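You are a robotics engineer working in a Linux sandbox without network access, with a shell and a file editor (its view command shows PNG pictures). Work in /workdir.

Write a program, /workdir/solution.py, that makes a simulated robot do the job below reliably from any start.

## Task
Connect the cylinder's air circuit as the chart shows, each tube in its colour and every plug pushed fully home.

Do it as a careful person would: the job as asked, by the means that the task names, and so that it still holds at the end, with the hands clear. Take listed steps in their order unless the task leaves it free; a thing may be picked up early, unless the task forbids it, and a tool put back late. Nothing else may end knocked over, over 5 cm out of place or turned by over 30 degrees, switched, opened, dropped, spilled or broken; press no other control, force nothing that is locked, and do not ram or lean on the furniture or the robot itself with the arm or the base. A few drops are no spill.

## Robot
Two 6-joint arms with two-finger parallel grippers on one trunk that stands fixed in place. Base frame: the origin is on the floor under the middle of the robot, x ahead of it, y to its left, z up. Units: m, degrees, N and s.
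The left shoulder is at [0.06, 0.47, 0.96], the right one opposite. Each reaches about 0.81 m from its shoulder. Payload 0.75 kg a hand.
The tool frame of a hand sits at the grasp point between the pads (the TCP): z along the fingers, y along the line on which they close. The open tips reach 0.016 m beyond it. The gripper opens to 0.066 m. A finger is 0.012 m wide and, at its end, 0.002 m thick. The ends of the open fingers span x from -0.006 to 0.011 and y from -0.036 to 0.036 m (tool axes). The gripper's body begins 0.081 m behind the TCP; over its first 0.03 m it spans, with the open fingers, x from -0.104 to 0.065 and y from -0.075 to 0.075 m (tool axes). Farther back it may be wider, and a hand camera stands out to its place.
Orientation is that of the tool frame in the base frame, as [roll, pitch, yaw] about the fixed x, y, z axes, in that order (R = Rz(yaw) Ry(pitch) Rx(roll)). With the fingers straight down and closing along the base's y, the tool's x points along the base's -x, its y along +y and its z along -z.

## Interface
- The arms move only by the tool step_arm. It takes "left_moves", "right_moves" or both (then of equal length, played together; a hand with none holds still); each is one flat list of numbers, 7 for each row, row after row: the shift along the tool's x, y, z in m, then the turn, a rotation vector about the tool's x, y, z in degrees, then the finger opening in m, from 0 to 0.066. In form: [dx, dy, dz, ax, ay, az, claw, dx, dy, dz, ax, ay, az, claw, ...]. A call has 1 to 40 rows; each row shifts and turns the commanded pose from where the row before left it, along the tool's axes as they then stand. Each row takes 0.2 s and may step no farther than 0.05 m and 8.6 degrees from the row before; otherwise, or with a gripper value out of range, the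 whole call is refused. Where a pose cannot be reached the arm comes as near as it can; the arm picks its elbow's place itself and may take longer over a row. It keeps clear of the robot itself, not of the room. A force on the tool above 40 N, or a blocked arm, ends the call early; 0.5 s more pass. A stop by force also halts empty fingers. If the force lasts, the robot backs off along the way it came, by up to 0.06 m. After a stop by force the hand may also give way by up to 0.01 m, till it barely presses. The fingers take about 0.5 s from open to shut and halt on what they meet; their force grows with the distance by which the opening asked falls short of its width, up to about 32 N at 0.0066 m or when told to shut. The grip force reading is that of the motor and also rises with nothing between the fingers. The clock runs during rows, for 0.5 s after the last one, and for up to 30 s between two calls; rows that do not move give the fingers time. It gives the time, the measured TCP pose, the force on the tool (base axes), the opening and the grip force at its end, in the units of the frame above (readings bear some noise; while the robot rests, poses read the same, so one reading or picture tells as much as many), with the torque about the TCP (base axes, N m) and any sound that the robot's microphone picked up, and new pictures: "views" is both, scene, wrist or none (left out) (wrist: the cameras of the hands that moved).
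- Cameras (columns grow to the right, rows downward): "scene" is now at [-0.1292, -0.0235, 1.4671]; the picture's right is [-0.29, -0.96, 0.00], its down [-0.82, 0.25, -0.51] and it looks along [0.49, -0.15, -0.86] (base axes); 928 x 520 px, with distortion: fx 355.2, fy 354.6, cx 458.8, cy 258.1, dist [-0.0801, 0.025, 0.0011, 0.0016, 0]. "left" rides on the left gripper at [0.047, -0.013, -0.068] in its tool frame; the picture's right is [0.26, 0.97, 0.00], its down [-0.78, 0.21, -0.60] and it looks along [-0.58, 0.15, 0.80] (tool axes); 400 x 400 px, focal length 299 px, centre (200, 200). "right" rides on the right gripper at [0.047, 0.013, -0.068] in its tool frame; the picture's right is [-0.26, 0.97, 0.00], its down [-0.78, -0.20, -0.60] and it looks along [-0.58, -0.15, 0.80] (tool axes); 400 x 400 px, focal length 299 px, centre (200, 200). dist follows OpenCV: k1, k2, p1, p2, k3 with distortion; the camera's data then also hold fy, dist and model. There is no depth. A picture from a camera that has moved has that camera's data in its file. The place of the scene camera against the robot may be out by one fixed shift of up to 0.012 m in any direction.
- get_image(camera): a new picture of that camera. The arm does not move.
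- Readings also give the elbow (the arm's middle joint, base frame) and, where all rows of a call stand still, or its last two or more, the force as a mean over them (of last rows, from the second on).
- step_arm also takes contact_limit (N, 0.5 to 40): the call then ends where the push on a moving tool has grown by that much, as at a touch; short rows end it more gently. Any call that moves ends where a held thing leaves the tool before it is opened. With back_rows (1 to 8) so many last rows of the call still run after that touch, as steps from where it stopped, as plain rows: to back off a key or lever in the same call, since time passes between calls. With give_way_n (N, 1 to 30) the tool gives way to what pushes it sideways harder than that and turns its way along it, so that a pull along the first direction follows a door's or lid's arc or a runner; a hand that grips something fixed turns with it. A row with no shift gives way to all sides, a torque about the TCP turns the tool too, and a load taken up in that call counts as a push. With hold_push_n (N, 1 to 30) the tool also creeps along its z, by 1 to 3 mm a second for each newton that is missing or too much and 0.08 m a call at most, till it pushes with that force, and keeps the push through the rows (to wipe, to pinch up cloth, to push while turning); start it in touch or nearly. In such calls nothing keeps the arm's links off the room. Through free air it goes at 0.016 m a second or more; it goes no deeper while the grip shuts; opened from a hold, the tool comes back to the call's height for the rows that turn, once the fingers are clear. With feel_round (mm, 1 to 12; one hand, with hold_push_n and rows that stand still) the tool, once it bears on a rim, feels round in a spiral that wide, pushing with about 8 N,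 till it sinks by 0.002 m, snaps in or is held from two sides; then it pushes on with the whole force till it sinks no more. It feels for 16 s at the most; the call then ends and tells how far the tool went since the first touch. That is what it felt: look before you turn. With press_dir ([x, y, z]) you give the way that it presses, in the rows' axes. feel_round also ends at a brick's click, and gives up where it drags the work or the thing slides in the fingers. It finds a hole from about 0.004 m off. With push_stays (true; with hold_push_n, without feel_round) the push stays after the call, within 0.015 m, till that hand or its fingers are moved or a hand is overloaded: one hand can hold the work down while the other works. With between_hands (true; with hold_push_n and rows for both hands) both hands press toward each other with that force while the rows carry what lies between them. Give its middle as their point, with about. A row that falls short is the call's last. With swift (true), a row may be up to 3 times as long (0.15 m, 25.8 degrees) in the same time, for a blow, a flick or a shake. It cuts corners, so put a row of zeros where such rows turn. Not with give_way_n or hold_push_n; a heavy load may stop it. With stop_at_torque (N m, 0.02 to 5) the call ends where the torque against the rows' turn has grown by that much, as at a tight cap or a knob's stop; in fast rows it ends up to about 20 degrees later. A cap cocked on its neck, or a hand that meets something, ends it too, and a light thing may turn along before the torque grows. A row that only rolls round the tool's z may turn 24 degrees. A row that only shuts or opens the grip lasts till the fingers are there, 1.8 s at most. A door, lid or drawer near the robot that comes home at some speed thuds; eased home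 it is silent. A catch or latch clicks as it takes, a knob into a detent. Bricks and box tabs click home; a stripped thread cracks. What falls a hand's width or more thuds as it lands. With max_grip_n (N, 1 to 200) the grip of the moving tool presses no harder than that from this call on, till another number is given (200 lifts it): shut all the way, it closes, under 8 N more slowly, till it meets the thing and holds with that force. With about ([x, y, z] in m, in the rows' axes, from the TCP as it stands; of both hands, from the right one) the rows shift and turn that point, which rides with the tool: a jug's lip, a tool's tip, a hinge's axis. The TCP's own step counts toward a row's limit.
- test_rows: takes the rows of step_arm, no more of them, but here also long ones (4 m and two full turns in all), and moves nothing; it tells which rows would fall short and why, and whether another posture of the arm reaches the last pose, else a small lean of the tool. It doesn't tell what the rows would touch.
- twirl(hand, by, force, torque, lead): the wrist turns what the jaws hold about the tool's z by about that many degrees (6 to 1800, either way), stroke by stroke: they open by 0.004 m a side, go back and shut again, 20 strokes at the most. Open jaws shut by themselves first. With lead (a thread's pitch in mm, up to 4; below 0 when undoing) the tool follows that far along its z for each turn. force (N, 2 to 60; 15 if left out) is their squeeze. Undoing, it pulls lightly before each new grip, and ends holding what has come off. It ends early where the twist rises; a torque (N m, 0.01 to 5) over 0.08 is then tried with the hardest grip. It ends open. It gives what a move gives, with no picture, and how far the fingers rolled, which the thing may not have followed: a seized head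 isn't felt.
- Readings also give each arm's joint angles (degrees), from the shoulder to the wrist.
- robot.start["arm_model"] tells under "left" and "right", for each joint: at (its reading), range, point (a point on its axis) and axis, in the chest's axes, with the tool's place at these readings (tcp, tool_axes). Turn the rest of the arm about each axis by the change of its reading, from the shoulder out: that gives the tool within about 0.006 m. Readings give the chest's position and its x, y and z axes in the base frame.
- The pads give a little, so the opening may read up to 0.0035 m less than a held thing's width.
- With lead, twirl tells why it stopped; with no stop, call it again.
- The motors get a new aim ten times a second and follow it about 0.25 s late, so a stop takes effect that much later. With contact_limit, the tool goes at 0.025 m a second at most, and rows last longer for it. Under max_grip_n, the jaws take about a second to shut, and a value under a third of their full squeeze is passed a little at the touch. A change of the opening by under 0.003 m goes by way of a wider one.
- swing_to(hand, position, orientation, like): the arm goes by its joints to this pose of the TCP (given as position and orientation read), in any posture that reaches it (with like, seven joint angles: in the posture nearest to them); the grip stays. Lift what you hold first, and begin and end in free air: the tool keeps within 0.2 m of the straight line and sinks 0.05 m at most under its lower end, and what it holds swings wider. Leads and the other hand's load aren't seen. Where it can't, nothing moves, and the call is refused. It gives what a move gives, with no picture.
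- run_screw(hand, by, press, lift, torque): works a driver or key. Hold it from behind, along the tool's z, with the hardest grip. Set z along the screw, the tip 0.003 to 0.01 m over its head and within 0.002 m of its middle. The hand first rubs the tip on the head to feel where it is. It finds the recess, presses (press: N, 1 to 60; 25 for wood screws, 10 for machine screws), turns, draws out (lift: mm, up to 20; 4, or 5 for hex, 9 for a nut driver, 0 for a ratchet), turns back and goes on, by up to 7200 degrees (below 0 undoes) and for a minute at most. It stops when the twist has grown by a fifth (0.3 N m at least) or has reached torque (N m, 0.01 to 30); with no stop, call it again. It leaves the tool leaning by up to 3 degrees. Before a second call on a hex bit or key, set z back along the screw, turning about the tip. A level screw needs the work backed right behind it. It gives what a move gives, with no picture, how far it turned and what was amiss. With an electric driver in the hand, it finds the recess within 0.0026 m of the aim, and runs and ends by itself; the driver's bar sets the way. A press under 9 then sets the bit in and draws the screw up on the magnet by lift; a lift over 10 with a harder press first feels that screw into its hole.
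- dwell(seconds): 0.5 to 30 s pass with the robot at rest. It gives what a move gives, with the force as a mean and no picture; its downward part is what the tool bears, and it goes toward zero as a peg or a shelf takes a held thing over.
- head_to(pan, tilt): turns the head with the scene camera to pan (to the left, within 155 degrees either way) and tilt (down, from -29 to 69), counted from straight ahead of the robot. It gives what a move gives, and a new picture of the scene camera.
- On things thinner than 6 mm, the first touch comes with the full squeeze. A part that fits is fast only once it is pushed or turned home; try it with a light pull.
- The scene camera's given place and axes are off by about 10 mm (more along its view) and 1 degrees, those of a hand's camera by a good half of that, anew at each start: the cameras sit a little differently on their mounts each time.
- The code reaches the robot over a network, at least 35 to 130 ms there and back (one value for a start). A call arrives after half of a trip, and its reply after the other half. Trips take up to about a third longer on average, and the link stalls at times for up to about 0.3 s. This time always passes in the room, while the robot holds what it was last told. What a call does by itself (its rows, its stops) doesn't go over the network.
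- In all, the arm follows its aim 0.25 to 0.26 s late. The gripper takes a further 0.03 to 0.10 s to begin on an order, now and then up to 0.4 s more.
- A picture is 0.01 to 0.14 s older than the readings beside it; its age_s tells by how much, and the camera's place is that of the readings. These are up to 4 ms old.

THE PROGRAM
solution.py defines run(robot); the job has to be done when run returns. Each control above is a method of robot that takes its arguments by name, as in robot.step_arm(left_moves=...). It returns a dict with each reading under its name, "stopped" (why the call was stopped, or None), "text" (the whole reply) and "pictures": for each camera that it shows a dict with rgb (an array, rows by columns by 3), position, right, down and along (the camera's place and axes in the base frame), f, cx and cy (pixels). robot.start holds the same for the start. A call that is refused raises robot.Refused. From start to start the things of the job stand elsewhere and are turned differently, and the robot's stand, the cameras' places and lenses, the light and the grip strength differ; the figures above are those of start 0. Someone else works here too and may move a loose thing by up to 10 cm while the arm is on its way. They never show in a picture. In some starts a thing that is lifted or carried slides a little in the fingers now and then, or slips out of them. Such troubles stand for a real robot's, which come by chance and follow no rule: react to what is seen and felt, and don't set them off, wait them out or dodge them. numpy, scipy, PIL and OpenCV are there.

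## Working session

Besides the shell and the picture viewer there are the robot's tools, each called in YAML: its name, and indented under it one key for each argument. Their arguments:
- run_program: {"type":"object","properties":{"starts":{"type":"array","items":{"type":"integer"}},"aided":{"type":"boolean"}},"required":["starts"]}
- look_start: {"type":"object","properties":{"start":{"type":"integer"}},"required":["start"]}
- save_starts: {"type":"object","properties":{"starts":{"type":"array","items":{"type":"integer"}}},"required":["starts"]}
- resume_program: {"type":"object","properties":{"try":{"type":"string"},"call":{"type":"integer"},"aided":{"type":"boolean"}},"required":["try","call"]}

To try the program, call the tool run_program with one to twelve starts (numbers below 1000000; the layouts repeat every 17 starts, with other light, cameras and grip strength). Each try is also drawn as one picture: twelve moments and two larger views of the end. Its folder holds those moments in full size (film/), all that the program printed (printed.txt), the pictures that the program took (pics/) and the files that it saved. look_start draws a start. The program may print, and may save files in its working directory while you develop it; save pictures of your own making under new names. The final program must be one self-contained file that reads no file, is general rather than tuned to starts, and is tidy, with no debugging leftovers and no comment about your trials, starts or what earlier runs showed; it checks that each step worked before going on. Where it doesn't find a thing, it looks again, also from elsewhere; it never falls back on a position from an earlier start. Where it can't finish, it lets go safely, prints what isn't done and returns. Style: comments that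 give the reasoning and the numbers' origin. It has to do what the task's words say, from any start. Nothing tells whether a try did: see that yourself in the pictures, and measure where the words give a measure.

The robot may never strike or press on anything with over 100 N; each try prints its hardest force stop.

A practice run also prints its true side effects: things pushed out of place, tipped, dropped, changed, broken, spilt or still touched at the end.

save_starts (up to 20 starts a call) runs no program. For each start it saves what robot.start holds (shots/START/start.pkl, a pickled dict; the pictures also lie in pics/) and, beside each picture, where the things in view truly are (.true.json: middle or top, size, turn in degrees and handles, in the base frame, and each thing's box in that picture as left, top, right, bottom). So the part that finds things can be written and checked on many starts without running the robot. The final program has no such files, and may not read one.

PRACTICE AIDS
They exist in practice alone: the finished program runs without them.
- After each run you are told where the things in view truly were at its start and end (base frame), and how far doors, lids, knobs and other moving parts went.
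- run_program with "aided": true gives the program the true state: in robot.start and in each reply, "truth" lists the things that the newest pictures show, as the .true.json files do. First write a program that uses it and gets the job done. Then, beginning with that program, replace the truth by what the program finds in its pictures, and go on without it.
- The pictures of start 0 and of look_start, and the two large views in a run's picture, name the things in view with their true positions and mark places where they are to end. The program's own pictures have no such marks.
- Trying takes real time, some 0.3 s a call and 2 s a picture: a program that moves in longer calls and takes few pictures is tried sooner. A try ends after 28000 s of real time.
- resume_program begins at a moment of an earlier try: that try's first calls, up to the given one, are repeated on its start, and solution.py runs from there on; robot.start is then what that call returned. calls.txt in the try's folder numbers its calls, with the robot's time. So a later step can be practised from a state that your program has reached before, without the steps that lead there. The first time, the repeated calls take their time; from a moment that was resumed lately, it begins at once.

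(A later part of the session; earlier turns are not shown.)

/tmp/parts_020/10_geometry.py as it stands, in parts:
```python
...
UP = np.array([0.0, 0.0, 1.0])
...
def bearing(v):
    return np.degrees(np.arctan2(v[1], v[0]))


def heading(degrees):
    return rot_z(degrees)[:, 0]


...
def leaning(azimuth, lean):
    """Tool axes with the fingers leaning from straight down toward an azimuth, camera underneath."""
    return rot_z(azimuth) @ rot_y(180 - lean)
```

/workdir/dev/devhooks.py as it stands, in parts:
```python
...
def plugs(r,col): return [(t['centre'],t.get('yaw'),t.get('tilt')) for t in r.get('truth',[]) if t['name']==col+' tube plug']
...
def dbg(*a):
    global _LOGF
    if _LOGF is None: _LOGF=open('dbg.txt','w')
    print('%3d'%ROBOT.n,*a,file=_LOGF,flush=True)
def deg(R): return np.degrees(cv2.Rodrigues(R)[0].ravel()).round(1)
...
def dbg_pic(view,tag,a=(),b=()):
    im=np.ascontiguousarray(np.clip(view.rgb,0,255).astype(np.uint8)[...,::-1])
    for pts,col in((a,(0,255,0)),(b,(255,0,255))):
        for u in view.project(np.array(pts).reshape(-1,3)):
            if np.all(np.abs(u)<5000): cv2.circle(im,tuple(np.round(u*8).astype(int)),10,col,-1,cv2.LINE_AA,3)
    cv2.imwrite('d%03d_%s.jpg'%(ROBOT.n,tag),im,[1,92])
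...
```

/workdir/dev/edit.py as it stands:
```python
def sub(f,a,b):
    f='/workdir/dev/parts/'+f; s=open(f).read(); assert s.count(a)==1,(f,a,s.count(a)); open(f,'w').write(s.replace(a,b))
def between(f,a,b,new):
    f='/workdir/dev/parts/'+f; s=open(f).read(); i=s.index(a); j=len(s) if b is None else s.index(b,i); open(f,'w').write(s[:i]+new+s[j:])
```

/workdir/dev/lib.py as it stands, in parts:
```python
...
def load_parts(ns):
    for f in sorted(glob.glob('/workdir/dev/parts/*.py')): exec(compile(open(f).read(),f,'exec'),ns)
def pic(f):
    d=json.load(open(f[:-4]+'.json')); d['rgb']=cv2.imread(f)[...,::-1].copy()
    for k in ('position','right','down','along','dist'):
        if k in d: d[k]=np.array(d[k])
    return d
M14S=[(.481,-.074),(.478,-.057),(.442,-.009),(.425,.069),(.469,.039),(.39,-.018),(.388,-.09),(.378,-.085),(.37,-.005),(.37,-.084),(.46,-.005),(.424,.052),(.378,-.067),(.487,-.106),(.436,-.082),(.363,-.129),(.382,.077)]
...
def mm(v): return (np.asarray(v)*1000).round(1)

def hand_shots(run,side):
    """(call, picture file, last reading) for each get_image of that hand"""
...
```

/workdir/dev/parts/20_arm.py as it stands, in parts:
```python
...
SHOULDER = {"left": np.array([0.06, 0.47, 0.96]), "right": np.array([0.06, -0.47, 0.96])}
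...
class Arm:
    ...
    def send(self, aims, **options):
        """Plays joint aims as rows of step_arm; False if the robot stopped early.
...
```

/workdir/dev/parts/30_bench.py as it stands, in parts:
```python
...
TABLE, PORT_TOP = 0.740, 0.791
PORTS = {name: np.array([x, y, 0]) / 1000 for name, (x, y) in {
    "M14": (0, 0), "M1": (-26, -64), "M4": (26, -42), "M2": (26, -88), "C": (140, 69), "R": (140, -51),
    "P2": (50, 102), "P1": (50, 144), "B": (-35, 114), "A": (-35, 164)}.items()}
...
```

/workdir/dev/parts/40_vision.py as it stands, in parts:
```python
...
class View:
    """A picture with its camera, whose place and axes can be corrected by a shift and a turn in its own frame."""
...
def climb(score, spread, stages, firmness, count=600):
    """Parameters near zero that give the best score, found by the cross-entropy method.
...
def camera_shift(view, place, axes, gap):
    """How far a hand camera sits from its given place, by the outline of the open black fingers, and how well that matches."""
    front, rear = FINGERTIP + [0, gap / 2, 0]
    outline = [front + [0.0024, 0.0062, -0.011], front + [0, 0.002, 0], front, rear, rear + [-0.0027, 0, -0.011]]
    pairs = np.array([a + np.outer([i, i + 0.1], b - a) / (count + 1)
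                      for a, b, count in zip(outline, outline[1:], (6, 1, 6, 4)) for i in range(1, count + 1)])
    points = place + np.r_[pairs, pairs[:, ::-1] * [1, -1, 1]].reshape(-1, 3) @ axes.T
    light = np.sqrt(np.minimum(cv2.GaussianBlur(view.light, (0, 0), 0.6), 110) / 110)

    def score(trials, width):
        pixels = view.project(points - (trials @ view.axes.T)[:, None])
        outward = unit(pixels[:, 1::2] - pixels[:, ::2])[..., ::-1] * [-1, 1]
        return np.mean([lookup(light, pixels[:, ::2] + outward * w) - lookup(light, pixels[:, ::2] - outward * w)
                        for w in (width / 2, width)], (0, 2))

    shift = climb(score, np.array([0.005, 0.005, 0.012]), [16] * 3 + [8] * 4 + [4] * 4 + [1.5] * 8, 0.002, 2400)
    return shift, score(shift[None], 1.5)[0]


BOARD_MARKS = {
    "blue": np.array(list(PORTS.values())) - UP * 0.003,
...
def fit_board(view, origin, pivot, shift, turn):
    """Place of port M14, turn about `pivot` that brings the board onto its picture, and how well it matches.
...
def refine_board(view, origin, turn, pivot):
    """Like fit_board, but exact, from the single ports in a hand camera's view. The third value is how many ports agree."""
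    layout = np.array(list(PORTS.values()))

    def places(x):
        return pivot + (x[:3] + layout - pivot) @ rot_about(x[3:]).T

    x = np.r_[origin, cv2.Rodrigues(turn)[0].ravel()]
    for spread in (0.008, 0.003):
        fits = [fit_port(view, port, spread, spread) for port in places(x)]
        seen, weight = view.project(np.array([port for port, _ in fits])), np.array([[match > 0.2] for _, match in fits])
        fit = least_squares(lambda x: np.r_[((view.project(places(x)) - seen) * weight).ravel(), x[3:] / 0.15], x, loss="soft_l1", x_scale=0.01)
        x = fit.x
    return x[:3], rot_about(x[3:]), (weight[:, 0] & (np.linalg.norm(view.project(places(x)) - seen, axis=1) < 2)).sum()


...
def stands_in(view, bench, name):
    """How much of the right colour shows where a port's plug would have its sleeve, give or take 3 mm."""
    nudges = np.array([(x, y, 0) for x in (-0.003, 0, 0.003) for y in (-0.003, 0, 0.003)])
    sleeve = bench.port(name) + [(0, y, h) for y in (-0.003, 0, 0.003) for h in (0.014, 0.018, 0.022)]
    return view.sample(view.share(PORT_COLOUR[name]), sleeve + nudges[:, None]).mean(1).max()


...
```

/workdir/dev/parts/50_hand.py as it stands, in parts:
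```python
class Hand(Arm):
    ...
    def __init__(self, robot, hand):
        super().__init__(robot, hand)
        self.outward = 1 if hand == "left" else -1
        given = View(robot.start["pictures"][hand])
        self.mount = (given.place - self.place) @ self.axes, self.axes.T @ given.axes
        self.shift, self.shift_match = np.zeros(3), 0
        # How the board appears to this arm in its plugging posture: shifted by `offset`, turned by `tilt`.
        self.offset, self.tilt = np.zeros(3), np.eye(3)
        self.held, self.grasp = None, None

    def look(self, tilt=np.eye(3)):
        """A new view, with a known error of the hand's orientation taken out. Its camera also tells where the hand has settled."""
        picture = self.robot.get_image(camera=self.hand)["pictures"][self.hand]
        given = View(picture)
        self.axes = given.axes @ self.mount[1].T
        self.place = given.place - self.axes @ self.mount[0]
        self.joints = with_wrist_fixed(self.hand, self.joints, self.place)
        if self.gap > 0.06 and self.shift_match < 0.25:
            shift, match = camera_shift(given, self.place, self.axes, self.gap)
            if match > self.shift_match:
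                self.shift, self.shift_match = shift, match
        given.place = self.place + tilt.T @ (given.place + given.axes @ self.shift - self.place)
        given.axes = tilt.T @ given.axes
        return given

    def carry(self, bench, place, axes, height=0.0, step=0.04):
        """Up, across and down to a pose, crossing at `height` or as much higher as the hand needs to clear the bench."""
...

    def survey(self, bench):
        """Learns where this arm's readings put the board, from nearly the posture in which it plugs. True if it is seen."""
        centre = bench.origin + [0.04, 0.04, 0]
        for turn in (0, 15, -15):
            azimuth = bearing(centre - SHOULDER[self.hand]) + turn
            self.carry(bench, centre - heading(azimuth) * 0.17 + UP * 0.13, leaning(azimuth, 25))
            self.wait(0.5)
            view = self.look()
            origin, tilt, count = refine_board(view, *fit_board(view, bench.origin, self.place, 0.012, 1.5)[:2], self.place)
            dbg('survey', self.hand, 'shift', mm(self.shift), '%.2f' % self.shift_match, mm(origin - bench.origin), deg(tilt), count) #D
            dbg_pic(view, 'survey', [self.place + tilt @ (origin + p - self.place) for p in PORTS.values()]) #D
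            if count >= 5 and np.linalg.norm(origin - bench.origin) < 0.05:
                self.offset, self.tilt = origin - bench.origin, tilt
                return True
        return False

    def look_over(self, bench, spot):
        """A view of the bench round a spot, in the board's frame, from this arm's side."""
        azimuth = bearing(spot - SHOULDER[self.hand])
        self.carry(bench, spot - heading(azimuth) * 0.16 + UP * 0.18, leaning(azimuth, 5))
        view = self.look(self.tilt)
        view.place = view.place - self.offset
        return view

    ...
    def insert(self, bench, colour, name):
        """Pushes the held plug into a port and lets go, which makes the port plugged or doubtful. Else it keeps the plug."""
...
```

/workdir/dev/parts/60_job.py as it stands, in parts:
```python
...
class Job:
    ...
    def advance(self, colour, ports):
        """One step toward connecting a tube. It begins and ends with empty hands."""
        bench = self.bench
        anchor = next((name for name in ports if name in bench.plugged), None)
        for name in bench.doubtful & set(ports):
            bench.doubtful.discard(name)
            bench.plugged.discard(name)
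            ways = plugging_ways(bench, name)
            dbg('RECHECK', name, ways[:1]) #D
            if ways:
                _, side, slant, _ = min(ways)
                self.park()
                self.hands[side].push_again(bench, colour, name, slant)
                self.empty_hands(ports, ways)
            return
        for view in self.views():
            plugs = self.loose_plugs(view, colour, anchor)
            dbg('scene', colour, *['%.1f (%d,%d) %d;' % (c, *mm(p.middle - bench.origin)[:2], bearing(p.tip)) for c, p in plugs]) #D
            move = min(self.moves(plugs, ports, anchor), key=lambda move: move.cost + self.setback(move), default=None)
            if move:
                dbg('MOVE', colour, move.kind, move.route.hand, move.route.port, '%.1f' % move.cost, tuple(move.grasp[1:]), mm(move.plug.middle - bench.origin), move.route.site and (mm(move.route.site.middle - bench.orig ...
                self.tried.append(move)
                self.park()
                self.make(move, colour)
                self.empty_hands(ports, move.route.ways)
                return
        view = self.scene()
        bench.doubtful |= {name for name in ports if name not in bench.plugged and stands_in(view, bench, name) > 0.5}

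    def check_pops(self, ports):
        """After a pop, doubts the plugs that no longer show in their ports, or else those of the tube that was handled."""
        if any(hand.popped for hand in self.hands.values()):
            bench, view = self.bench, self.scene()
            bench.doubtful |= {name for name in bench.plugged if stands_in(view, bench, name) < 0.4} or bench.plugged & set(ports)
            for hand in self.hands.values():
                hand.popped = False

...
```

View /tmp/m.png

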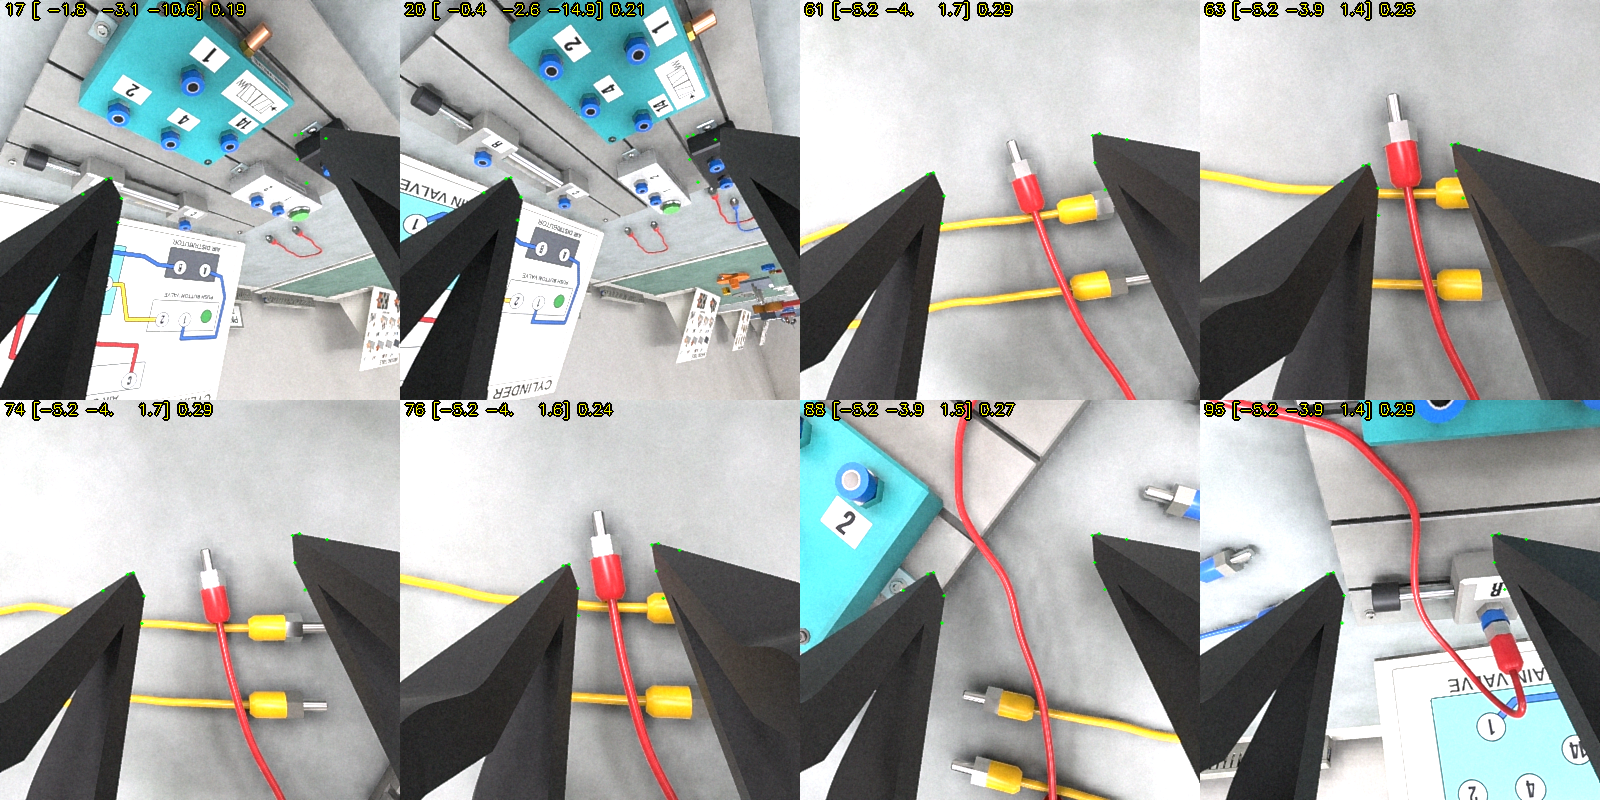

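```bash
cd /workdir/runs; grep -vE "chart|bear" 022_start16/dbg.txt | cut -c1-150 | awk '$1>=188 && $1<=335'; grep chart 022_start16/dbg.txt | sed -n '1p;6p;12p;$p'
```

```text
190 scene yellow 0.0 (-25,-196) 100; 0.0 (20,-177) 100; 5.4 (13,-357) 160;
190 MOVE yellow plug in right M14 0.3 ('right', 55, 0, 0, False) [ -25.9 -196.2  -44.7] (array([  -0., -310.]), -90)
192   near 1.13 0.50 [ 5.5  4.4 11.6] yaw 100->105 pitch 5
192   grasp ('right', 55, 0, 0, False)
194   near 1.23 0.54 [2.1 1.3 0.1] yaw 105->104 pitch 5
196   down [-0.1 -0.3  0.2] [-2.1 -1.9  1.5]
197   missed, gap 0.0
203 scene yellow 0.0 (-23,-196) 104; 0.0 (20,-177) 100; 5.1 (20,-364) 180;
203 MOVE yellow plug in right M14 0.3 ('right', 55, 0, 0, False) [  20.9 -177.9  -44.7] (array([  -0., -310.]), -90)
205   near 1.16 0.50 [ 6.   2.4 10.6] yaw 100->107 pitch 3
205   grasp ('right', 55, 0, 0, False)
207   near 1.22 0.53 [1.2 1.1 0.7] yaw 107->106 pitch 2
209   down [0.5 0.2 0.8] [ 0.  -0.3  1.2]
210   missed, gap 0.0
216 scene yellow 0.0 (-23,-196) 104; 0.0 (26,-178) 106; 5.0 (11,-354) 160;
216 MOVE yellow plug in right P2 3.9 ('right', 55, 0, 0, False) [ -23.3 -196.2  -44.7] (array([ -56. , -189.3]), -110)
218   near 1.16 0.51 [ 5.3  6.  10.6] yaw 105->104 pitch 1
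218   grasp ('right', 55, 0, 0, False)
220   near 1.23 0.53 [1.5 0.9 1.5] yaw 104->103 pitch 5
222   down [0.3 0.8 0.2] [-2.2 -2.1  1.9]
223   missed, gap 0.0
229 scene yellow 0.0 (26,-178) 106; 0.0 (-17,-192) 103; 5.0 (11,-354) 160;
229 MOVE yellow plug in right P2 3.9 ('right', 55, 0, 0, False) [  26.7 -178.1  -44.7] (array([ -56. , -189.3]), -110)
231   near 1.13 0.53 [6.  4.8 9.7] yaw 107->103 pitch 3
231   grasp ('right', 55, 0, 0, False)
233   near 1.23 0.55 [1.  0.6 1.2] yaw 103->103 pitch 2
236   down [-0.4 -0.2 -1.6] [ 0.6 -0.1  0.6]
239   held 0.44 gap 0.0105 ahead 3.9 deep 5.6 y 4.1 slant 57 side -1
244   held 0.37 gap 0.0105 ahead 3.9 deep 5.6 y 4.2 slant 59 side -2
244   port P2 0.64 [-0.2 -1.8 -1.3] tip [ -6.6 -35.8  12.2] tilt [ -7.  -15.1]
246   held 0.44 gap 0.0105 ahead 3.7 deep 6.1 y 4.2 slant 57 side -1
246   port P2 0.56 [-1.   1.  -3.9] tip [  3.  -21.4   8.2] tilt [-0.4  1.4]
248   held 0.48 gap 0.0105 ahead 3.6 deep 6.2 y 4.1 slant 55 side -1
248   port P2 0.64 [ 0.9 -0.4  0.2] tip [-0.1  0.6 10.1] tilt [1.6 1.9]
252   settled [-0.  -0.1  5.1]
253   touch [ 2.1  0.4 -0.5] [-3.4 -6.7  1.8]
262   pull 3 1.0 [-13.6   0.5  -3.6]
263   pull 6 6.4 [ 4.8 -1.  -4.2]
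264   pull 9 46.5 [ 5.  -0.1  0.3]
267 RECHECK P2 [(0.0, 'left', 55, False)]
276 scene yellow 0.0 (-16,-182) -160; 5.0 (64,-14) -149; 9.3 (114,-32) -80;
276 MOVE yellow plug in right M14 1.6 ('right', 58, -10, 0, False) [ -16.6 -182.8  -44.7] (array([  -0., -310.]), -90)
278   near 1.22 0.42 [ 4.8  5.9 14. ] yaw -160->-162 pitch 3
278   grasp ('right', 58, -10, 0, False)
280   near 1.18 0.43 [ 0.4  1.9 -1.1] yaw -162->-167 pitch 3
282   down [ 0.6 -0.6  0.3] [-5.4 -4.4  1.2]
283   missed, gap 0.0
289 scene yellow 0.0 (-17,-178) -161; 5.0 (64,-14) -149; 9.5 (114,-33) -80;
289 MOVE yellow hand over left P2 6.5 ('right', 75, 10, 0, False) [ -17.  -178.2  -44.7] (array([ -3.8, 407.3]), 100)
291   near 1.30 0.46 [-0.3  3.  12.8] yaw -162->-163 pitch -0
291   grasp ('right', 75, 10, 0, False)
293   near 1.29 0.45 [ 0.2  0.8 -0.7] yaw -163->-163 pitch -1
295   down [-0.5  0.2  0.5] [0.6 0.1 1.1]
296   missed, gap 0.0
302 scene yellow 0.0 (-20,-169) -162; 5.0 (64,-14) -149; 8.9 (114,-33) -80; 5.5 (121,-160) -10;
302 MOVE yellow plug in right M14 1.6 ('right', 58, -10, 0, False) [ -20.1 -169.6  -44.7] (array([  -0., -310.]), -90)
304   near 1.22 0.41 [ 4.9  3.4 13.1] yaw -163->-164 pitch 3
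304   grasp ('right', 58, -10, 0, False)
306   near 1.20 0.43 [ 0.9  0.9 -0.3] yaw -164->-164 pitch 3
308   down [-0.7 -0.8 -1.5] [-5.5 -5.8  1.6]
311   held 0.46 gap 0.0099 ahead 1.3 deep 5.6 y 3.2 slant 57 side -5
312 !! step_arm t 618.1 stopped: stopped in row 16 (right hand): the held thing left the tool; the commanded pose is now the measured one [([0.3609, -
312    heard: thud
319 scene yellow 0.0 (-28,-204) 170; 4.9 (161,-191) -80; 10.3 (73,-51) -160; 10.5 (131,-130) -50;
319 MOVE yellow plug in right M14 0.3 ('right', 55, 0, 0, False) [ -28.3 -204.1  -44.7] (array([  -0., -310.]), -90)
321   near 1.16 0.43 [ 1.2  7.1 14.7] yaw 170->176 pitch -4
321   grasp ('right', 55, 0, 0, False)
323   near 1.14 0.47 [ 0.6  1.3 -0.4] yaw 176->172 pitch -13
327   down [-0.6 -0.8 -0.8] [ 0.6 -1.2  1.4]
328   missed, gap 0.0
334 scene yellow 0.0 (-31,-203) 176; 4.7 (115,-220) -10; 9.8 (73,-51) -160; 10.2 (131,-130) -50; 5.5 (46,-203) 160; 5.6 (157,-150) 90;
334 MOVE yellow plug in right P2 3.9 ('right', 55, 0, 0, False) [ -31.1 -203.3  -44.7] (array([ -56. , -189.3]), -110)
 21 chart 0.44 [240. 116. -51.] 8 M14 0.00 M1 0.29 M4 0.00 M2 0.00 C 0.00 R 0.00 P2 0.01 P1 0.32 B 0.51 A 0.51
164 chart 0.44 [240. 116. -51.] 8 M14 0.00 M1 0.28 M4 0.00 M2* 0.81 C* 0.82 R* 0.83 P2 0.01 P1 0.32 B 0.51 A 0.52
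289 chart 0.44 [240. 116. -51.] 8 M14 0.00 M1 0.29 M4* 0.82 M2* 0.84 C* 0.81 R* 0.83 P2 0.01 P1 0.33 B 0.50 A 0.51
614 chart 0.44 [240. 116. -51.] 8 M14 0.00 M1 0.28 M4* 0.84 M2* 0.82 C* 0.85 R* 0.85 P2 0.01 P1* 0.84 B* 0.86 A* 0.88
```

```bash
cd /workdir/dev; python3 - <<'E'
from edit import *
sub('50_hand.py','''        self.shift, self.shift_match = np.zeros(3), 0
''','''        # How far the camera truly sits from its given place, and the single estimates of that.
        self.shift, self.shifts = np.zeros(3), [camera_shift(given, self.place, self.axes, self.gap)]
''')
between('50_hand.py','        if self.gap > 0.06 and self.shift_match','        given.place = self.place + tilt','''        if not self.held and len(self.shifts) < 12:
            # Something dark behind a fingertip spoils an estimate, so the one that most others agree with is taken.
            self.shifts.append(camera_shift(given, self.place, self.axes, self.gap))
            self.shift = min(self.shifts, key=lambda shift: np.minimum(np.linalg.norm(self.shifts - shift, axis=1), 0.002).sum())
            dbg('  shift', mm(self.shifts[-1]), mm(self.shift)) #D
''')
between('50_hand.py','    def survey(self','    def look_over(','''    def survey(self, bench):
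        """Learns where this arm's readings put the board, from nearly the posture in which it plugs. True if it is seen."""
        centre, most = bench.origin + [0.04, 0.04, 0], 3
        # Each opening, and each of the two poses, puts the fingertips in front of something else.
        for self.opening in (0.045, 0.025):
            self.send([self.aim] * 2)
            self.look()
        for turn in (0, 15, -15):
            azimuth = bearing(centre - SHOULDER[self.hand]) + turn
            self.carry(bench, centre - heading(azimuth) * 0.17 + UP * 0.13, leaning(azimuth, 25))
            for self.opening in (0.025, 0.045, 0.066)[2 * bool(turn):]:
                self.send([self.aim] * 2)
                view = self.look()
            origin, tilt, count = refine_board(view, *fit_board(view, bench.origin, self.place, 0.012, 1.5)[:2], self.place)
            dbg('survey', self.hand, 'shift', mm(self.shift), mm(origin - bench.origin), deg(tilt), count) #D
            dbg_pic(view, 'survey', [self.place + tilt @ (origin + p - self.place) for p in PORTS.values()]) #D
            if count > most and np.linalg.norm(origin - bench.origin) < 0.05:
                self.offset, self.tilt, most = origin - bench.origin, tilt, count
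            if most > 5:
                break
        return most > 3

''')
sub('40_vision.py','''by the outline of the open black fingers, and how well that matches."""''','''by the outline of the open black fingers."""''')
between('40_vision.py','    shift = climb(score, np.array([0.005','BOARD_MARKS = ','''    return climb(score, np.array([0.005, 0.005, 0.012]), [16] * 3 + [8] * 4 + [4] * 4 + [1.5] * 8, 0.002, 2400)


''')
sub('40_vision.py','[[match > 0.2] for _, match in fits]','[[match > 0.13] for _, match in fits]')
sub('60_job.py','stands_in(view, bench, name) > 0.5}','stands_in(view, bench, name) > 0.68}')
sub('60_job.py','stands_in(view, bench, name) < 0.4}','stands_in(view, bench, name) < 0.68}')
E
cat > /tmp/s.py <<'E'
import sys; sys.path.insert(0,'/workdir/dev')
from lib import *
ns={}; load_parts(ns); globals().update({k:v for k,v in ns.items() if k not in ('mm',)})
for run in ['022_start%d'%i for i in (0,3,13,15,16)]+['020_start7']:
  st=int(run.split('start')[1]); 
  for side in ('left','right'):
    mount=None; S=[]; V=[]
    for n,f,r in hand_shots(run,side)[:16]:
        v=View(pic(f)); place=np.array(r[side+'_position']); axes=Rotation.from_euler('xyz',r[side+'_orientation'],degrees=True).as_matrix(); gap=r[side+'_finger_gap']
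        if mount is None: mount=((v.place-place)@axes,axes.T@v.axes)
        axes=v.axes@mount[1].T; place=v.place-axes@mount[0]
        if gap<0.02: continue
        S.append(camera_shift(v,place,axes,gap))
        if gap>0.06: V.append((n,v,place))
    s=min(S,key=lambda s:np.minimum(np.linalg.norm(S-s,axis=1),0.002).sum())
    print(run,side,mm(s),mm(np.linalg.norm(S-s,axis=1)))
    o=np.r_[M14S[st],PORT_TOP]
    for n,v,place in V:
        v.place=v.place+v.axes@s
        o1,t1,c=refine_board(v,*fit_board(v,o,place,0.012,1.5)[:2],place)
        print('   ',n,mm(o1-o),np.degrees(cv2.Rodrigues(t1)[0].ravel()).round(1),c)
E
python3 /tmp/s.py
```

```text
022_start0 left [-3.1  1.2 16.1] [0.  0.1 0.1 0.1 0.1 0.1 0.  0.1 0.1]
    8 [-0.5 -4.6  1.7] [ 0.9 -1.8 -1.9] 9
022_start0 right [-1.2  4.7 11.9] [9.9 0.1 0.1 0.1 0.  0.1 0.1 0.1]
    14 [ 2.3 -1.4 -1.7] [-2.1  0.1  0.9] 8
    32 [ 0.5  1.  -3.3] [-1.9 -0.3  1.3] 4
    34 [ 0.4  1.  -2.3] [-2.  -0.2  1.2] 4
    36 [ 0.   1.7 -3.7] [-2.  -0.2  1.3] 3
    38 [ 0.   1.7 -3.6] [-2.  -0.3  1.3] 3
    40 [ 12.3  10.3 -14.4] [0. 0. 0.] 1
    42 [ 12.8  10.6 -14.8] [0. 0. 0.] 1
022_start3 left [  1.1   2.8 -19.2] [0.2 0.4 0.2 0.3 0.1 0.  0.5 0.4]
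    8 [5.3 4.3 3.9] [-2.9  0.1  2.5] 6
    11 [1.9 3.9 1.4] [-3.   1.1  1.7] 4
022_start3 right [-5.2 -4.   1.6] [12.7 17.2  0.1  0.2  0.2  0.   0.1  0.2  0.3  0.   0.2  0.   0.3  0.2
  0.   0.2]
    17 [ 7.6  5.1 -2.4] [-0.9  0.1 -1. ] 7
    20 [ 6.3  5.9 -3.1] [-0.9  0.7 -0.8] 8
022_start13 left [-2.5 -2.2  4.5] [0.2 0.7 0.3 0.  0.3 0.1 0.2 0.6 0.4]
    8 [ -3.3 -16.8   0.1] [ 1.5 -0.1 -1.3] 7
022_start13 right [ 4.4  1.9 -6.3] [0.3 0.  0.1 0.2 0.1 0.  0.  0.5 1. ]
    14 [ -4.  -16.5  -0.6] [-1.8 -1.   2.9] 8
    31 [ -6.4 -12.9  -0.1] [-1.7 -1.9  2.4] 3
    33 [ -6.6 -13.9   0.4] [-1.8 -1.9  2.5] 3
    35 [ 3.2 -5.3 -2.9] [0. 0. 0.] 1
    37 [ 3.  -5.2 -2.6] [0. 0. 0.] 1
    39 [-3.   8.8  1.5] [0. 0. 0.] 0
    41 [-2.7  9.3  2.4] [0. 0. 0.] 0
022_start15 left [ 3.3  2.7 -2.6] [0.  0.4]
    8 [16.4 -0.1  3.4] [-0.9 -0.9 -1.1] 6
    11 [14.7 -0.5  2.1] [-0.7 -0.4 -1.5] 7
022_start15 right [-2.1  7.5 10. ] [0.  0.  0.1]
    17 [15.7 14.5  5.3] [ 2.7 -1.2 -3.6] 9
    20 [17.7 10.4  3.5] [ 1.2 -1.2 -4.3] 5
    23 [12.5 17.6  4.9] [ 3.9 -0.8 -2.8] 8
022_start16 left [-0.3 -5.9  1.4] [0.  0.1 0.5 0.1 0.4]
    8 [-0.9 -6.4  1.4] [ 2.6 -2.1 -3.5] 7
022_start16 right [-3.9  1.   8.9] [ 9.9 11.   0.6  0.2  0.5  0.   0.7  0.2  0.4  0.3  0.6  0.1  0.6  0.1]
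    14 [ 2.6 -5.4 -1.9] [-0.8  1.3 -0.9] 7
    17 [ 1.2 -3.8 -2.2] [-0.6  1.8 -0.6] 10
020_start7 left [0.8 2.3 5.8] [0.1 0.1 0.2 0.  0.1 0.1 0.2 0.2]
    8 [ 6.2 15.9  0.2] [-0.3  2.5  3. ] 7
020_start7 right [-3.2 -1.1 -6. ] [0.6 0.4 0.  0.2 0.2 0.1 0.1 0.1 0.1 0.1]
    14 [ 3.2 13.3  1.6] [ 1.8 -0.4 -0.2] 7
    17 [ 8.6 12.5  3.6] [ 1.6  0.9 -0.3] 5
    37 [ 3.1 11.8  4.7] [ 1.3 -0.6  0. ] 6
    39 [ 0.3 12.3  3.4] [0.9 0.7 0.6] 3Traceback (most recent call last):
  File "/tmp/s.py", line 20, in <module>
    o1,t1,c=refine_board(v,*fit_board(v,o,place,0.012,1.5)[:2],place)
                            ~~~~~~~~~^^^^^^^^^^^^^^^^^^^^^
  File "/workdir/dev/parts/40_vision.py", line 139, in fit_board
    maps = {blur: {colour: view.share(colour, blur / view.pixel_size(origin)) for colour in BOARD_MARKS} for blur in set(blurs)}
                           ~~~~~~~~~~^^^^^^^^^^^^^^^^^^^^^^^^^^^^^^^^^^^^^^^^
  File "/workdir/dev/parts/40_vision.py", line 32, in share
    return cv2.GaussianBlur(np.clip(self.tint[colour] / (self.light + 8), 0, 1), (0, 0), blur)
           ~~~~~~~~~~~~~~~~^^^^^^^^^^^^^^^^^^^^^^^^^^^^^^^^^^^^^^^^^^^^^^^^^^^^^^^^^^^^^^^^^^^
cv2.error: OpenCV(4.12.0) /io/opencv/modules/imgproc/src/smooth.dispatch.cpp:293: error: (-215:Assertion failed) ksize.width > 0 && ksize.width % 2 == 1 && ksize.height > 0 && ksize.height % 2 == 1 in function 'createGaussianKernels'
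```

```bash
cd /workdir/runs; grep -vE "chart" 022_start0/dbg.txt | cut -c1-150 | awk '($1>=30 && $1<=205) || ($1>=290 && $1<=318)'
```

```text
 32   near 1.07 0.50 [24.7 60.1 -9.2] yaw -180->-85 pitch -85
 34   near 1.35 0.51 [-0.3 -0.7 -0.6] yaw -85->-94 pitch -84
 36   near 1.39 0.61 [-3.5 -6.4  0.7] yaw -94->-71 pitch -86
 38   near 1.37 0.60 [-0.2 -0.5 -0. ] yaw -71->-85 pitch -85
 40   near 1.38 0.59 [-0.2 -0.3  0. ] yaw -85->-79 pitch -86
 42   near 1.38 0.59 [-0. -0. -0.] yaw -79->-77 pitch -86
 49   held 0.56 gap 0.0113 ahead 5.1 deep 4.9 y -0.2 slant 61 side 0
 61   held 0.48 gap 0.0113 ahead 5.4 deep 4.7 y -0.2 slant 61 side -0
 61   port R 0.68 [ 6.3  4.4 -6.2] tip [-29.5 -34.   14.8] tilt [-19.8 -12.4]
 63   held 0.52 gap 0.0113 ahead 5.4 deep 4.8 y -0.2 slant 60 side 0
 63   port R 0.72 [-0.6 -1.   1.3] tip [ -8.3 -18.6   4.9] tilt [-19.4 -11.2]
 65   held 0.54 gap 0.0111 ahead 5.4 deep 4.6 y -0.2 slant 60 side 0
 65   port R 0.00 [0. 0. 0.] tip [2.2 2.  6.9] tilt [-0.3 -0.5]
 67   settled [0.2 0.3 5.3]
 68   touch [ 0.4 -0.5 -1.8] [-7.  -2.6  5.8]
 69   felt [ 1.6  2.1 -2.3] [0.7 1.8 7. ] 
 70   pull 3 4.5 [ 1.4 -1.2 -2. ]
 71   pull 6 27.5 [ 0.9  0.4 -3.1]
 73    right hand out of reach, approached as far as the arm can: row 4 (row 4: the arm can't take that pose from this posture; short by 0.006 m and 3
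 75   held 0.44 gap 0.0113 ahead 5.8 deep 2.6 y -0.1 slant 55 side 1
 75   port R 0.00 [0. 0. 0.] tip [-28.6   8.1  57.3] tilt [-11.1  -5.3]
 77   held 0.44 gap 0.0113 ahead 5.2 deep 4.4 y 0.0 slant 53 side 1
 77   port R 0.74 [-0.9 -1.6  1.3] tip [-18.2 -34.3  15.6] tilt [-18.8 -10.1]
 79   held 0.41 gap 0.0113 ahead 5.8 deep 2.9 y -0.0 slant 53 side 2
 79   port R 0.75 [ 0.7  1.  -0.8] tip [ -2.1 -28.3   8.1] tilt [-15.3  -8.3]
 81   held 0.46 gap 0.0113 ahead 5.8 deep 2.8 y -0.1 slant 54 side 2
 81   port R 0.72 [-1.7  2.5 -1.1] tip [ 0.4 -3.3  5.3] tilt [-1.  -1.2]
 85   settled [0.1 0.5 2.7]
 86   touch [ 1.5  0.4 -2.2] [-0.8 -0.1  3.1]
 87   felt [  5.6   3.  -10.2] [-0.8 -0.4  3.3] ): it sank and bears again, or i
 88   bear 6 9 [-0.1  0.3  0. ] [ 1.  -0.   7.4]
 89   bear 9 9 [ 0.8 -0.1 -3. ] [-4.7 -1.  13.8]
 90    heard: snap
 90   bear 12 9 [ 0.7 -0.3 -4.3] [-10.3  -0.5  19.2]
 97 scene red 0.0 (-2,-250) 160; 10.5 (74,-85) -170;
 97 MOVE red plug in right M2 0.0 ('right', 55, 0, 0, False) [  -2.1 -250.   -44.7] None
 99   near 1.25 0.41 [ 0.6 -0.1  2.8] yaw 160->178 pitch -20
 99   grasp ('right', 55, 0, 0, False)
101   near 1.27 0.41 [1.2 0.3 2. ] yaw 178->178 pitch -22
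107   down [0.7 0.5 0.3] [-3.7 -1.1  0.9]
110   held 0.43 gap 0.0122 ahead -2.9 deep 0.9 y -0.1 slant 83 side 2
112   held 0.40 gap 0.0122 ahead -3.4 deep 0.2 y -0.2 slant 82 side 2
112   port M2 0.76 [-4.7 -3.6  2.4] tip [-10.6 -26.4  21.4] tilt [-17.3 -12.1]
114   held 0.40 gap 0.0122 ahead -2.7 deep 1.3 y -0.1 slant 85 side 2
114   port M2 0.61 [ 5.2  4.  -3.4] tip [-11.  -28.7  10.2] tilt [-20.1 -17. ]
116   held 0.46 gap 0.0122 ahead -2.8 deep 1.5 y -0.0 slant 83 side 2
116   port M2 0.17 [-2.   2.6 -1.3] tip [ 0.6 -1.6  4.7] tilt [-0.1 -0.7]
121   settled [0.1 0.7 5.9]
122   touch [0.2 0.5 0.5] [-2.6 -2.5  4.5]
123   felt [ 0.9  5.8 -6.4] [ 2.  -0.1  0.8] ): it sank and bears again, or i
124   bear 6 9 [ 0.5 -1.1 -0.6] [-2.4  1.9  7.4]
125   bear 9 9 [-0.2 -1.1 -2. ] [-0.2 -0.1 11.6]
126    heard: snap
126   bear 12 9 [-0.2 -1.3 -5.6] [-2.3 -0.3 14.5]
133 scene red 0.0 (173,317) -100; 1.3 (225,313) -100; 9.9 (99,-105) -59; 10.6 (84,-68) -50;
133 MOVE red plug in left C 7.6 ('left', 55, 28, 0, False) [173.  317.6 -44.7] (array([-59.3, 306.5]), 130)
135   near 1.30 0.45 [-3.6 -0.8 -3.2] yaw -100->-97 pitch 4
135   grasp ('left', 55, 20, 0, False)
137   near 1.24 0.41 [-1.3 -1.8 -2.1] yaw -97->-97 pitch 2
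140   down [ 0.8 -0.1  1.3] [-8.5  1.3  4.9]
143   held 0.52 gap 0.0116 ahead 6.2 deep 5.1 y 0.1 slant 53 side -0
155 scene red 0.0 (-62,270) -160; 0.0 (55,322) -40; 4.9 (-96,433) 160; 10.1 (99,-105) -59; 10.4 (84,-68) -50;
155 MOVE red plug in left C 2.1 ('left', 55, 0, 0, False) [-62.4 270.  -44.7] (array([-59.3, 306.5]), 130)
157   near 1.28 0.48 [-0.4  4.1 -4.5] yaw -160->-166 pitch 3
157   grasp ('left', 55, 0, 0, False)
159   near 1.24 0.54 [-1.2 -0.9  0.6] yaw -166->-167 pitch 6
166   down [-0.6 -0.4  1. ] [-4.9  1.9  7.7]
169   held 0.53 gap 0.0116 ahead 10.9 deep 5.1 y 0.5 slant 57 side 1
181 scene red 0.0 (-48,289) -140; 0.0 (18,330) -50; 3.4 (-145,394) -109; 3.6 (-121,435) 50; 10.1 (99,-105) -59; 5.5 (-121,370) -50;
181 MOVE red plug in left C 2.1 ('left', 55, 0, 0, False) [-48.6 289.3 -44.7] (array([-59.3, 306.5]), 130)
183   near 1.27 0.54 [-2.6  1.9 -3.2] yaw -140->-146 pitch 1
183   grasp ('left', 55, 0, 0, False)
185   near 1.27 0.54 [-1.2 -0.8 -0.6] yaw -146->-147 pitch -0
188   down [-1.   0.3 -0.3] [-3.7  1.9  1.3]
191   held 0.50 gap 0.0113 ahead 3.0 deep 5.8 y 0.0 slant 54 side -1
196   held 0.45 gap 0.0113 ahead 3.3 deep 5.1 y 0.2 slant 55 side -0
196   port C 0.72 [-2.8  1.3  1.4] tip [-17.9  32.2   8.1] tilt [-14.7  12. ]
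198   held 0.48 gap 0.0113 ahead 3.2 deep 5.4 y -0.1 slant 56 side -1
198   port C 0.71 [-1.3 -2.4 -0.4] tip [-2.3 24.3  7.4] tilt [-5.3  3.6]
200   held 0.51 gap 0.0113 ahead 3.2 deep 5.3 y 0.1 slant 54 side -1
200   port C 0.49 [-1.  -1.6  0. ] tip [-1.   1.5  3.6] tilt [1.  0.3]
205   settled [-0.   2.   0.5]
292   held 0.55 gap 0.0127 ahead -0.2 deep 4.7 y 0.2 slant 55 side 1
294   held 0.46 gap 0.0127 ahead -0.2 deep 4.7 y 0.3 slant 58 side 1
294   port P2 0.44 [ 3.6 -2.  -1.2] tip [-21.5 -35.9  14.5] tilt [-15.1 -14.1]
296   held 0.45 gap 0.0127 ahead -0.1 deep 4.5 y 0.2 slant 57 side 2
296   port P2 0.66 [-2.4  1.7  0.1] tip [ -0.5 -21.    6.1] tilt [-1.9 -2. ]
298   held 0.47 gap 0.0127 ahead -0.1 deep 4.5 y 0.3 slant 57 side 2
298   port P2 0.65 [-0.3  0.2 -0.4] tip [ 0.7 -3.8  5.8] tilt [ 0.1 -0.1]
302   settled [-0.6  0.1  3.2]
303   touch [ 2.  -0.2 -0.3] [-2.4 -1.3  2.7]
304   felt [ 4.6  5.9 -8.9] [2.4 2.3 1.1] ): it sank and bears again, or i
305   pull 3 14.1 [ 3.4  0.9 -3. ]
308   held 0.42 gap 0.0122 ahead 0.3 deep 4.4 y 0.2 slant 44 side 1
308   port P2 0.66 [ 0.8 -2.4  1.5] tip [-31.5  -7.9  16.1] tilt [2.4 3.9]
310   held 0.43 gap 0.0122 ahead -0.3 deep 5.5 y 0.1 slant 43 side 1
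310   port P2 0.69 [ 0.2 -0.1  0. ] tip [-24.5  -3.3   6.7] tilt [0.6 0.6]
312   held 0.45 gap 0.0119 ahead -0.5 deep 5.8 y 0.2 slant 43 side 1
312   port P2 0.71 [ 0.7 -0.2  0.2] tip [-1.   1.7  5.6] tilt [0.2 0.5]
315   settled [-0.4  0.1  4.5]
316   touch [ 0.2 -0.3 -2.4] [-0.1  0.5  2.5]
317   felt [ 0.9  0.7 -9.4] [-3.6 -4.2  2.8] ): it sank and bears again, or i
318   bear 6 9 [ 0.   0.  -0.6] [ 1.4 -0.7  8.8]
```

```bash
cd /workdir/runs; grep -vE "chart" 022_start16/dbg.txt | cut -c1-150 | awk '($1>=570 && $1<=612)'; grep -E "MOVE|grasp None|missed|!!|thud" 022_start13/dbg.txt | cut -c1-140;  grep -vE "chart" 022_start3/dbg.txt | cut -c1-150 | awk '($1>=560 && $1<=596)'
```

```text
580   held 0.42 gap 0.0116 ahead 2.9 deep 4.1 y 0.1 slant 56 side -1
580   port B 0.53 [ 0.1 -1.4  2.4] tip [-20.6  34.1  14.9] tilt [-1.1  0.2]
582   held 0.48 gap 0.0116 ahead 2.9 deep 4.1 y 0.1 slant 56 side -1
582   port B 0.52 [-0.4  0.  -0.8] tip [-9.3 20.7  6. ] tilt [-0.2 -0.1]
584   held 0.45 gap 0.0116 ahead 2.9 deep 4.2 y 0.1 slant 56 side -1
584   port B 0.57 [ 0.1  0.1 -0.3] tip [ 1.3 -0.7  5.4] tilt [ 0.4 -0.2]
589   settled [-0.3  0.   3.8]
590   touch [ 1.7 -0.5 -1.1] [-0.9  2.2  2.8]
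591   felt [  6.   -4.8 -12.9] [-4.5  3.6 10.9] 
592   pull 3 0.1 [-0.8  0.1 -1.8]
593   pull 6 0.4 [  1.7  -1.7 -10.4]
594   pull 9 0.7 [  4.6  -0.8 -12.1]
595   pull 12 1.4 [ -1.4   1.8 -13.1]
597   held 0.43 gap 0.0116 ahead 1.3 deep 4.7 y 0.2 slant 60 side -0
597   port B 0.50 [-0.5 -1.2  0.3] tip [-40.9   8.1  20.3] tilt [-4.1  1.8]
599   held 0.47 gap 0.0116 ahead 1.3 deep 5.1 y 0.1 slant 60 side -0
599   port B 0.34 [ 3.2 -2.2 -2.6] tip [-28.4   2.    6.5] tilt [-0.4  1.1]
601   held 0.40 gap 0.0116 ahead 1.3 deep 5.1 y 0.2 slant 60 side -0
601   port B 0.41 [ 0.1 -0.2  1.1] tip [ 0.4 -0.5  4.4] tilt [ 1. -0.]
601   settled [ 0.4 -0.5  4.4]
602   touch [ 3.2 -2.   0.1] [-4.9  6.1 13. ]
603   felt [ 2.1 -1.9 -6.2] [-2.1  1.4  2.5] : it sank and bears again, or is
604   bear 6 9 [-0.8 -0.7 -0.4] [-2.3 -0.8  9.5]
605   bear 9 9 [-0.4 -0.8 -1.4] [-3.2  0.9 10.5]
606   bear 12 9 [-1.3 -0.5 -2.5] [-1.2 -0.2 15.7]
607    heard: snap
607   bear 15 9 [-1.8 -0.3 -6. ] [ 1.2 -0.2 11.4]
 18 MOVE red hand over right R 5.1 ('left', 65, 0, 0, False) [ 59.1 280.7 -44.7] (array([ -15. , -319.5]), -120)
 79 MOVE red plug in right M2 0.0 ('right', 55, 0, 0, False) [ 134.6 -342.1  -44.7] None
107 MOVE red hand over right M4 5.0 ('left', 65, 0, 0, False) [127.7 311.8 -44.7] (array([  26., -352.]), -90)
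178 MOVE red plug in right C 2.2 ('right', 66, 0, 0, False) [  46.7 -269.1  -44.7] None
212 MOVE yellow plug in right M14 0.2 ('right', 55, 0, 0, False) [ -69.7 -183.8  -44.7] (array([ -53.8, -305.3]), -100)
249 MOVE yellow plug in right P2 0.7 ('right', 55, 10, 0, False) [  77.  -308.   -44.7] None
279 MOVE blue plug in left P1 0.0 ('left', 55, 0, 0, False) [-102.5  325.1  -44.7] (array([-56. , 435.3]), 110)
312 MOVE blue plug in left A 0.0 ('left', 55, 0, 0, False) [ -1.9 440.2 -44.7] None
342 MOVE blue plug in right M1 0.0 ('right', 55, 0, 0, False) [ 130.2 -203.5  -44.7] (array([ -26., -374.]), -90)
380 MOVE blue plug in right B 0.0 ('right', 55, 0, 0, False) [ -27.9 -378.8  -44.7] None
562   down [-1.5  0.8  3.3] [-5.7  2.5 10.2]
565   held 0.47 gap 0.0116 ahead 2.2 deep 4.2 y 0.4 slant 54 side -1
567   held 0.45 gap 0.0116 ahead 2.3 deep 3.4 y 0.5 slant 55 side -1
567   port A 0.49 [-0.2  5.9  1.9] tip [-18.7  24.8  22.1] tilt [-2.3  1.4]
569   held 0.44 gap 0.0116 ahead 2.4 deep 2.7 y 0.6 slant 55 side -1
569   port A 0.43 [ 1.8  0.1 -1.6] tip [-12.9  22.    6. ] tilt [-1.7  0.4]
571   held 0.46 gap 0.0116 ahead 2.4 deep 3.1 y 0.5 slant 55 side -1
571   port A 0.52 [ 0.1 -0.3  0.1] tip [-0.3  0.5  5. ] tilt [-0.  -0.3]
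571   settled [-0.3  0.5  5. ]
572   touch [ 1.7 -1.5 -3.4] [-5.6  2.7  8.6]
573   felt [ -5.7   2.4 -15. ] [1.1 0.2 0.2] : it sank and bears again, or is
574   bear 6 9 [ 1.1  1.9 -0.2] [1.7 0.9 6. ]
575   bear 9 9 [ 3.   2.  -0.3] [ 0.1 -0.7 11.6]
576   bear 12 9 [ 3.7  1.9 -0.5] [-4.3  0.1 17.7]
577   bear 15 9 [ 3.7  2.2 -0.9] [-5.5  0.8 20.4]
578   bear 18 9 [ 3.6  2.2 -1.1] [-2.6  0.1 21.1]
579   bear 21 9 [ 3.3  2.5 -1.4] [-0.7 -0.6 27.2]
580   bear 24 9 [ 3.9  2.7 -1.5] [-7.7 -0.1 28.5]
581   pull 3 1.7 [-4.8 -1.2  1. ]
582   pull 6 2.3 [-0.5  0.2 -3.6]
583   pull 9 7.3 [-1.1 -1.8 -4.3]
584   pull 12 21.0 [-0.2 -0.9 -3. ]
587   held 0.41 gap 0.0116 ahead 1.4 deep 4.0 y 0.5 slant 58 side -1
587   port A 0.44 [-0.4  1.1  1. ] tip [-37.9   6.3  18.3] tilt [-2.3  1.1]
589   held 0.42 gap 0.0116 ahead 1.5 deep 5.1 y 0.4 slant 61 side -1
589   port A 0.46 [ 1.   0.7 -0.4] tip [-26.8  -1.6  14.4] tilt [-2.4  0.9]
591   held 0.47 gap 0.0116 ahead 1.4 deep 4.9 y 0.2 slant 60 side -1
591   port A 0.49 [ 0.   0.5 -1. ] tip [-0.1 -0.7  7.4] tilt [0.3 0. ]
594   settled [ 0.5 -0.3  3.7]
595   touch [ 0.1  0.3 -2.5] [-3.8  2.9  6. ]
596   felt [ 4.  -1.2 -8.9] [-0.9 -0.3  2. ] : it sank and bears again, or is
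```

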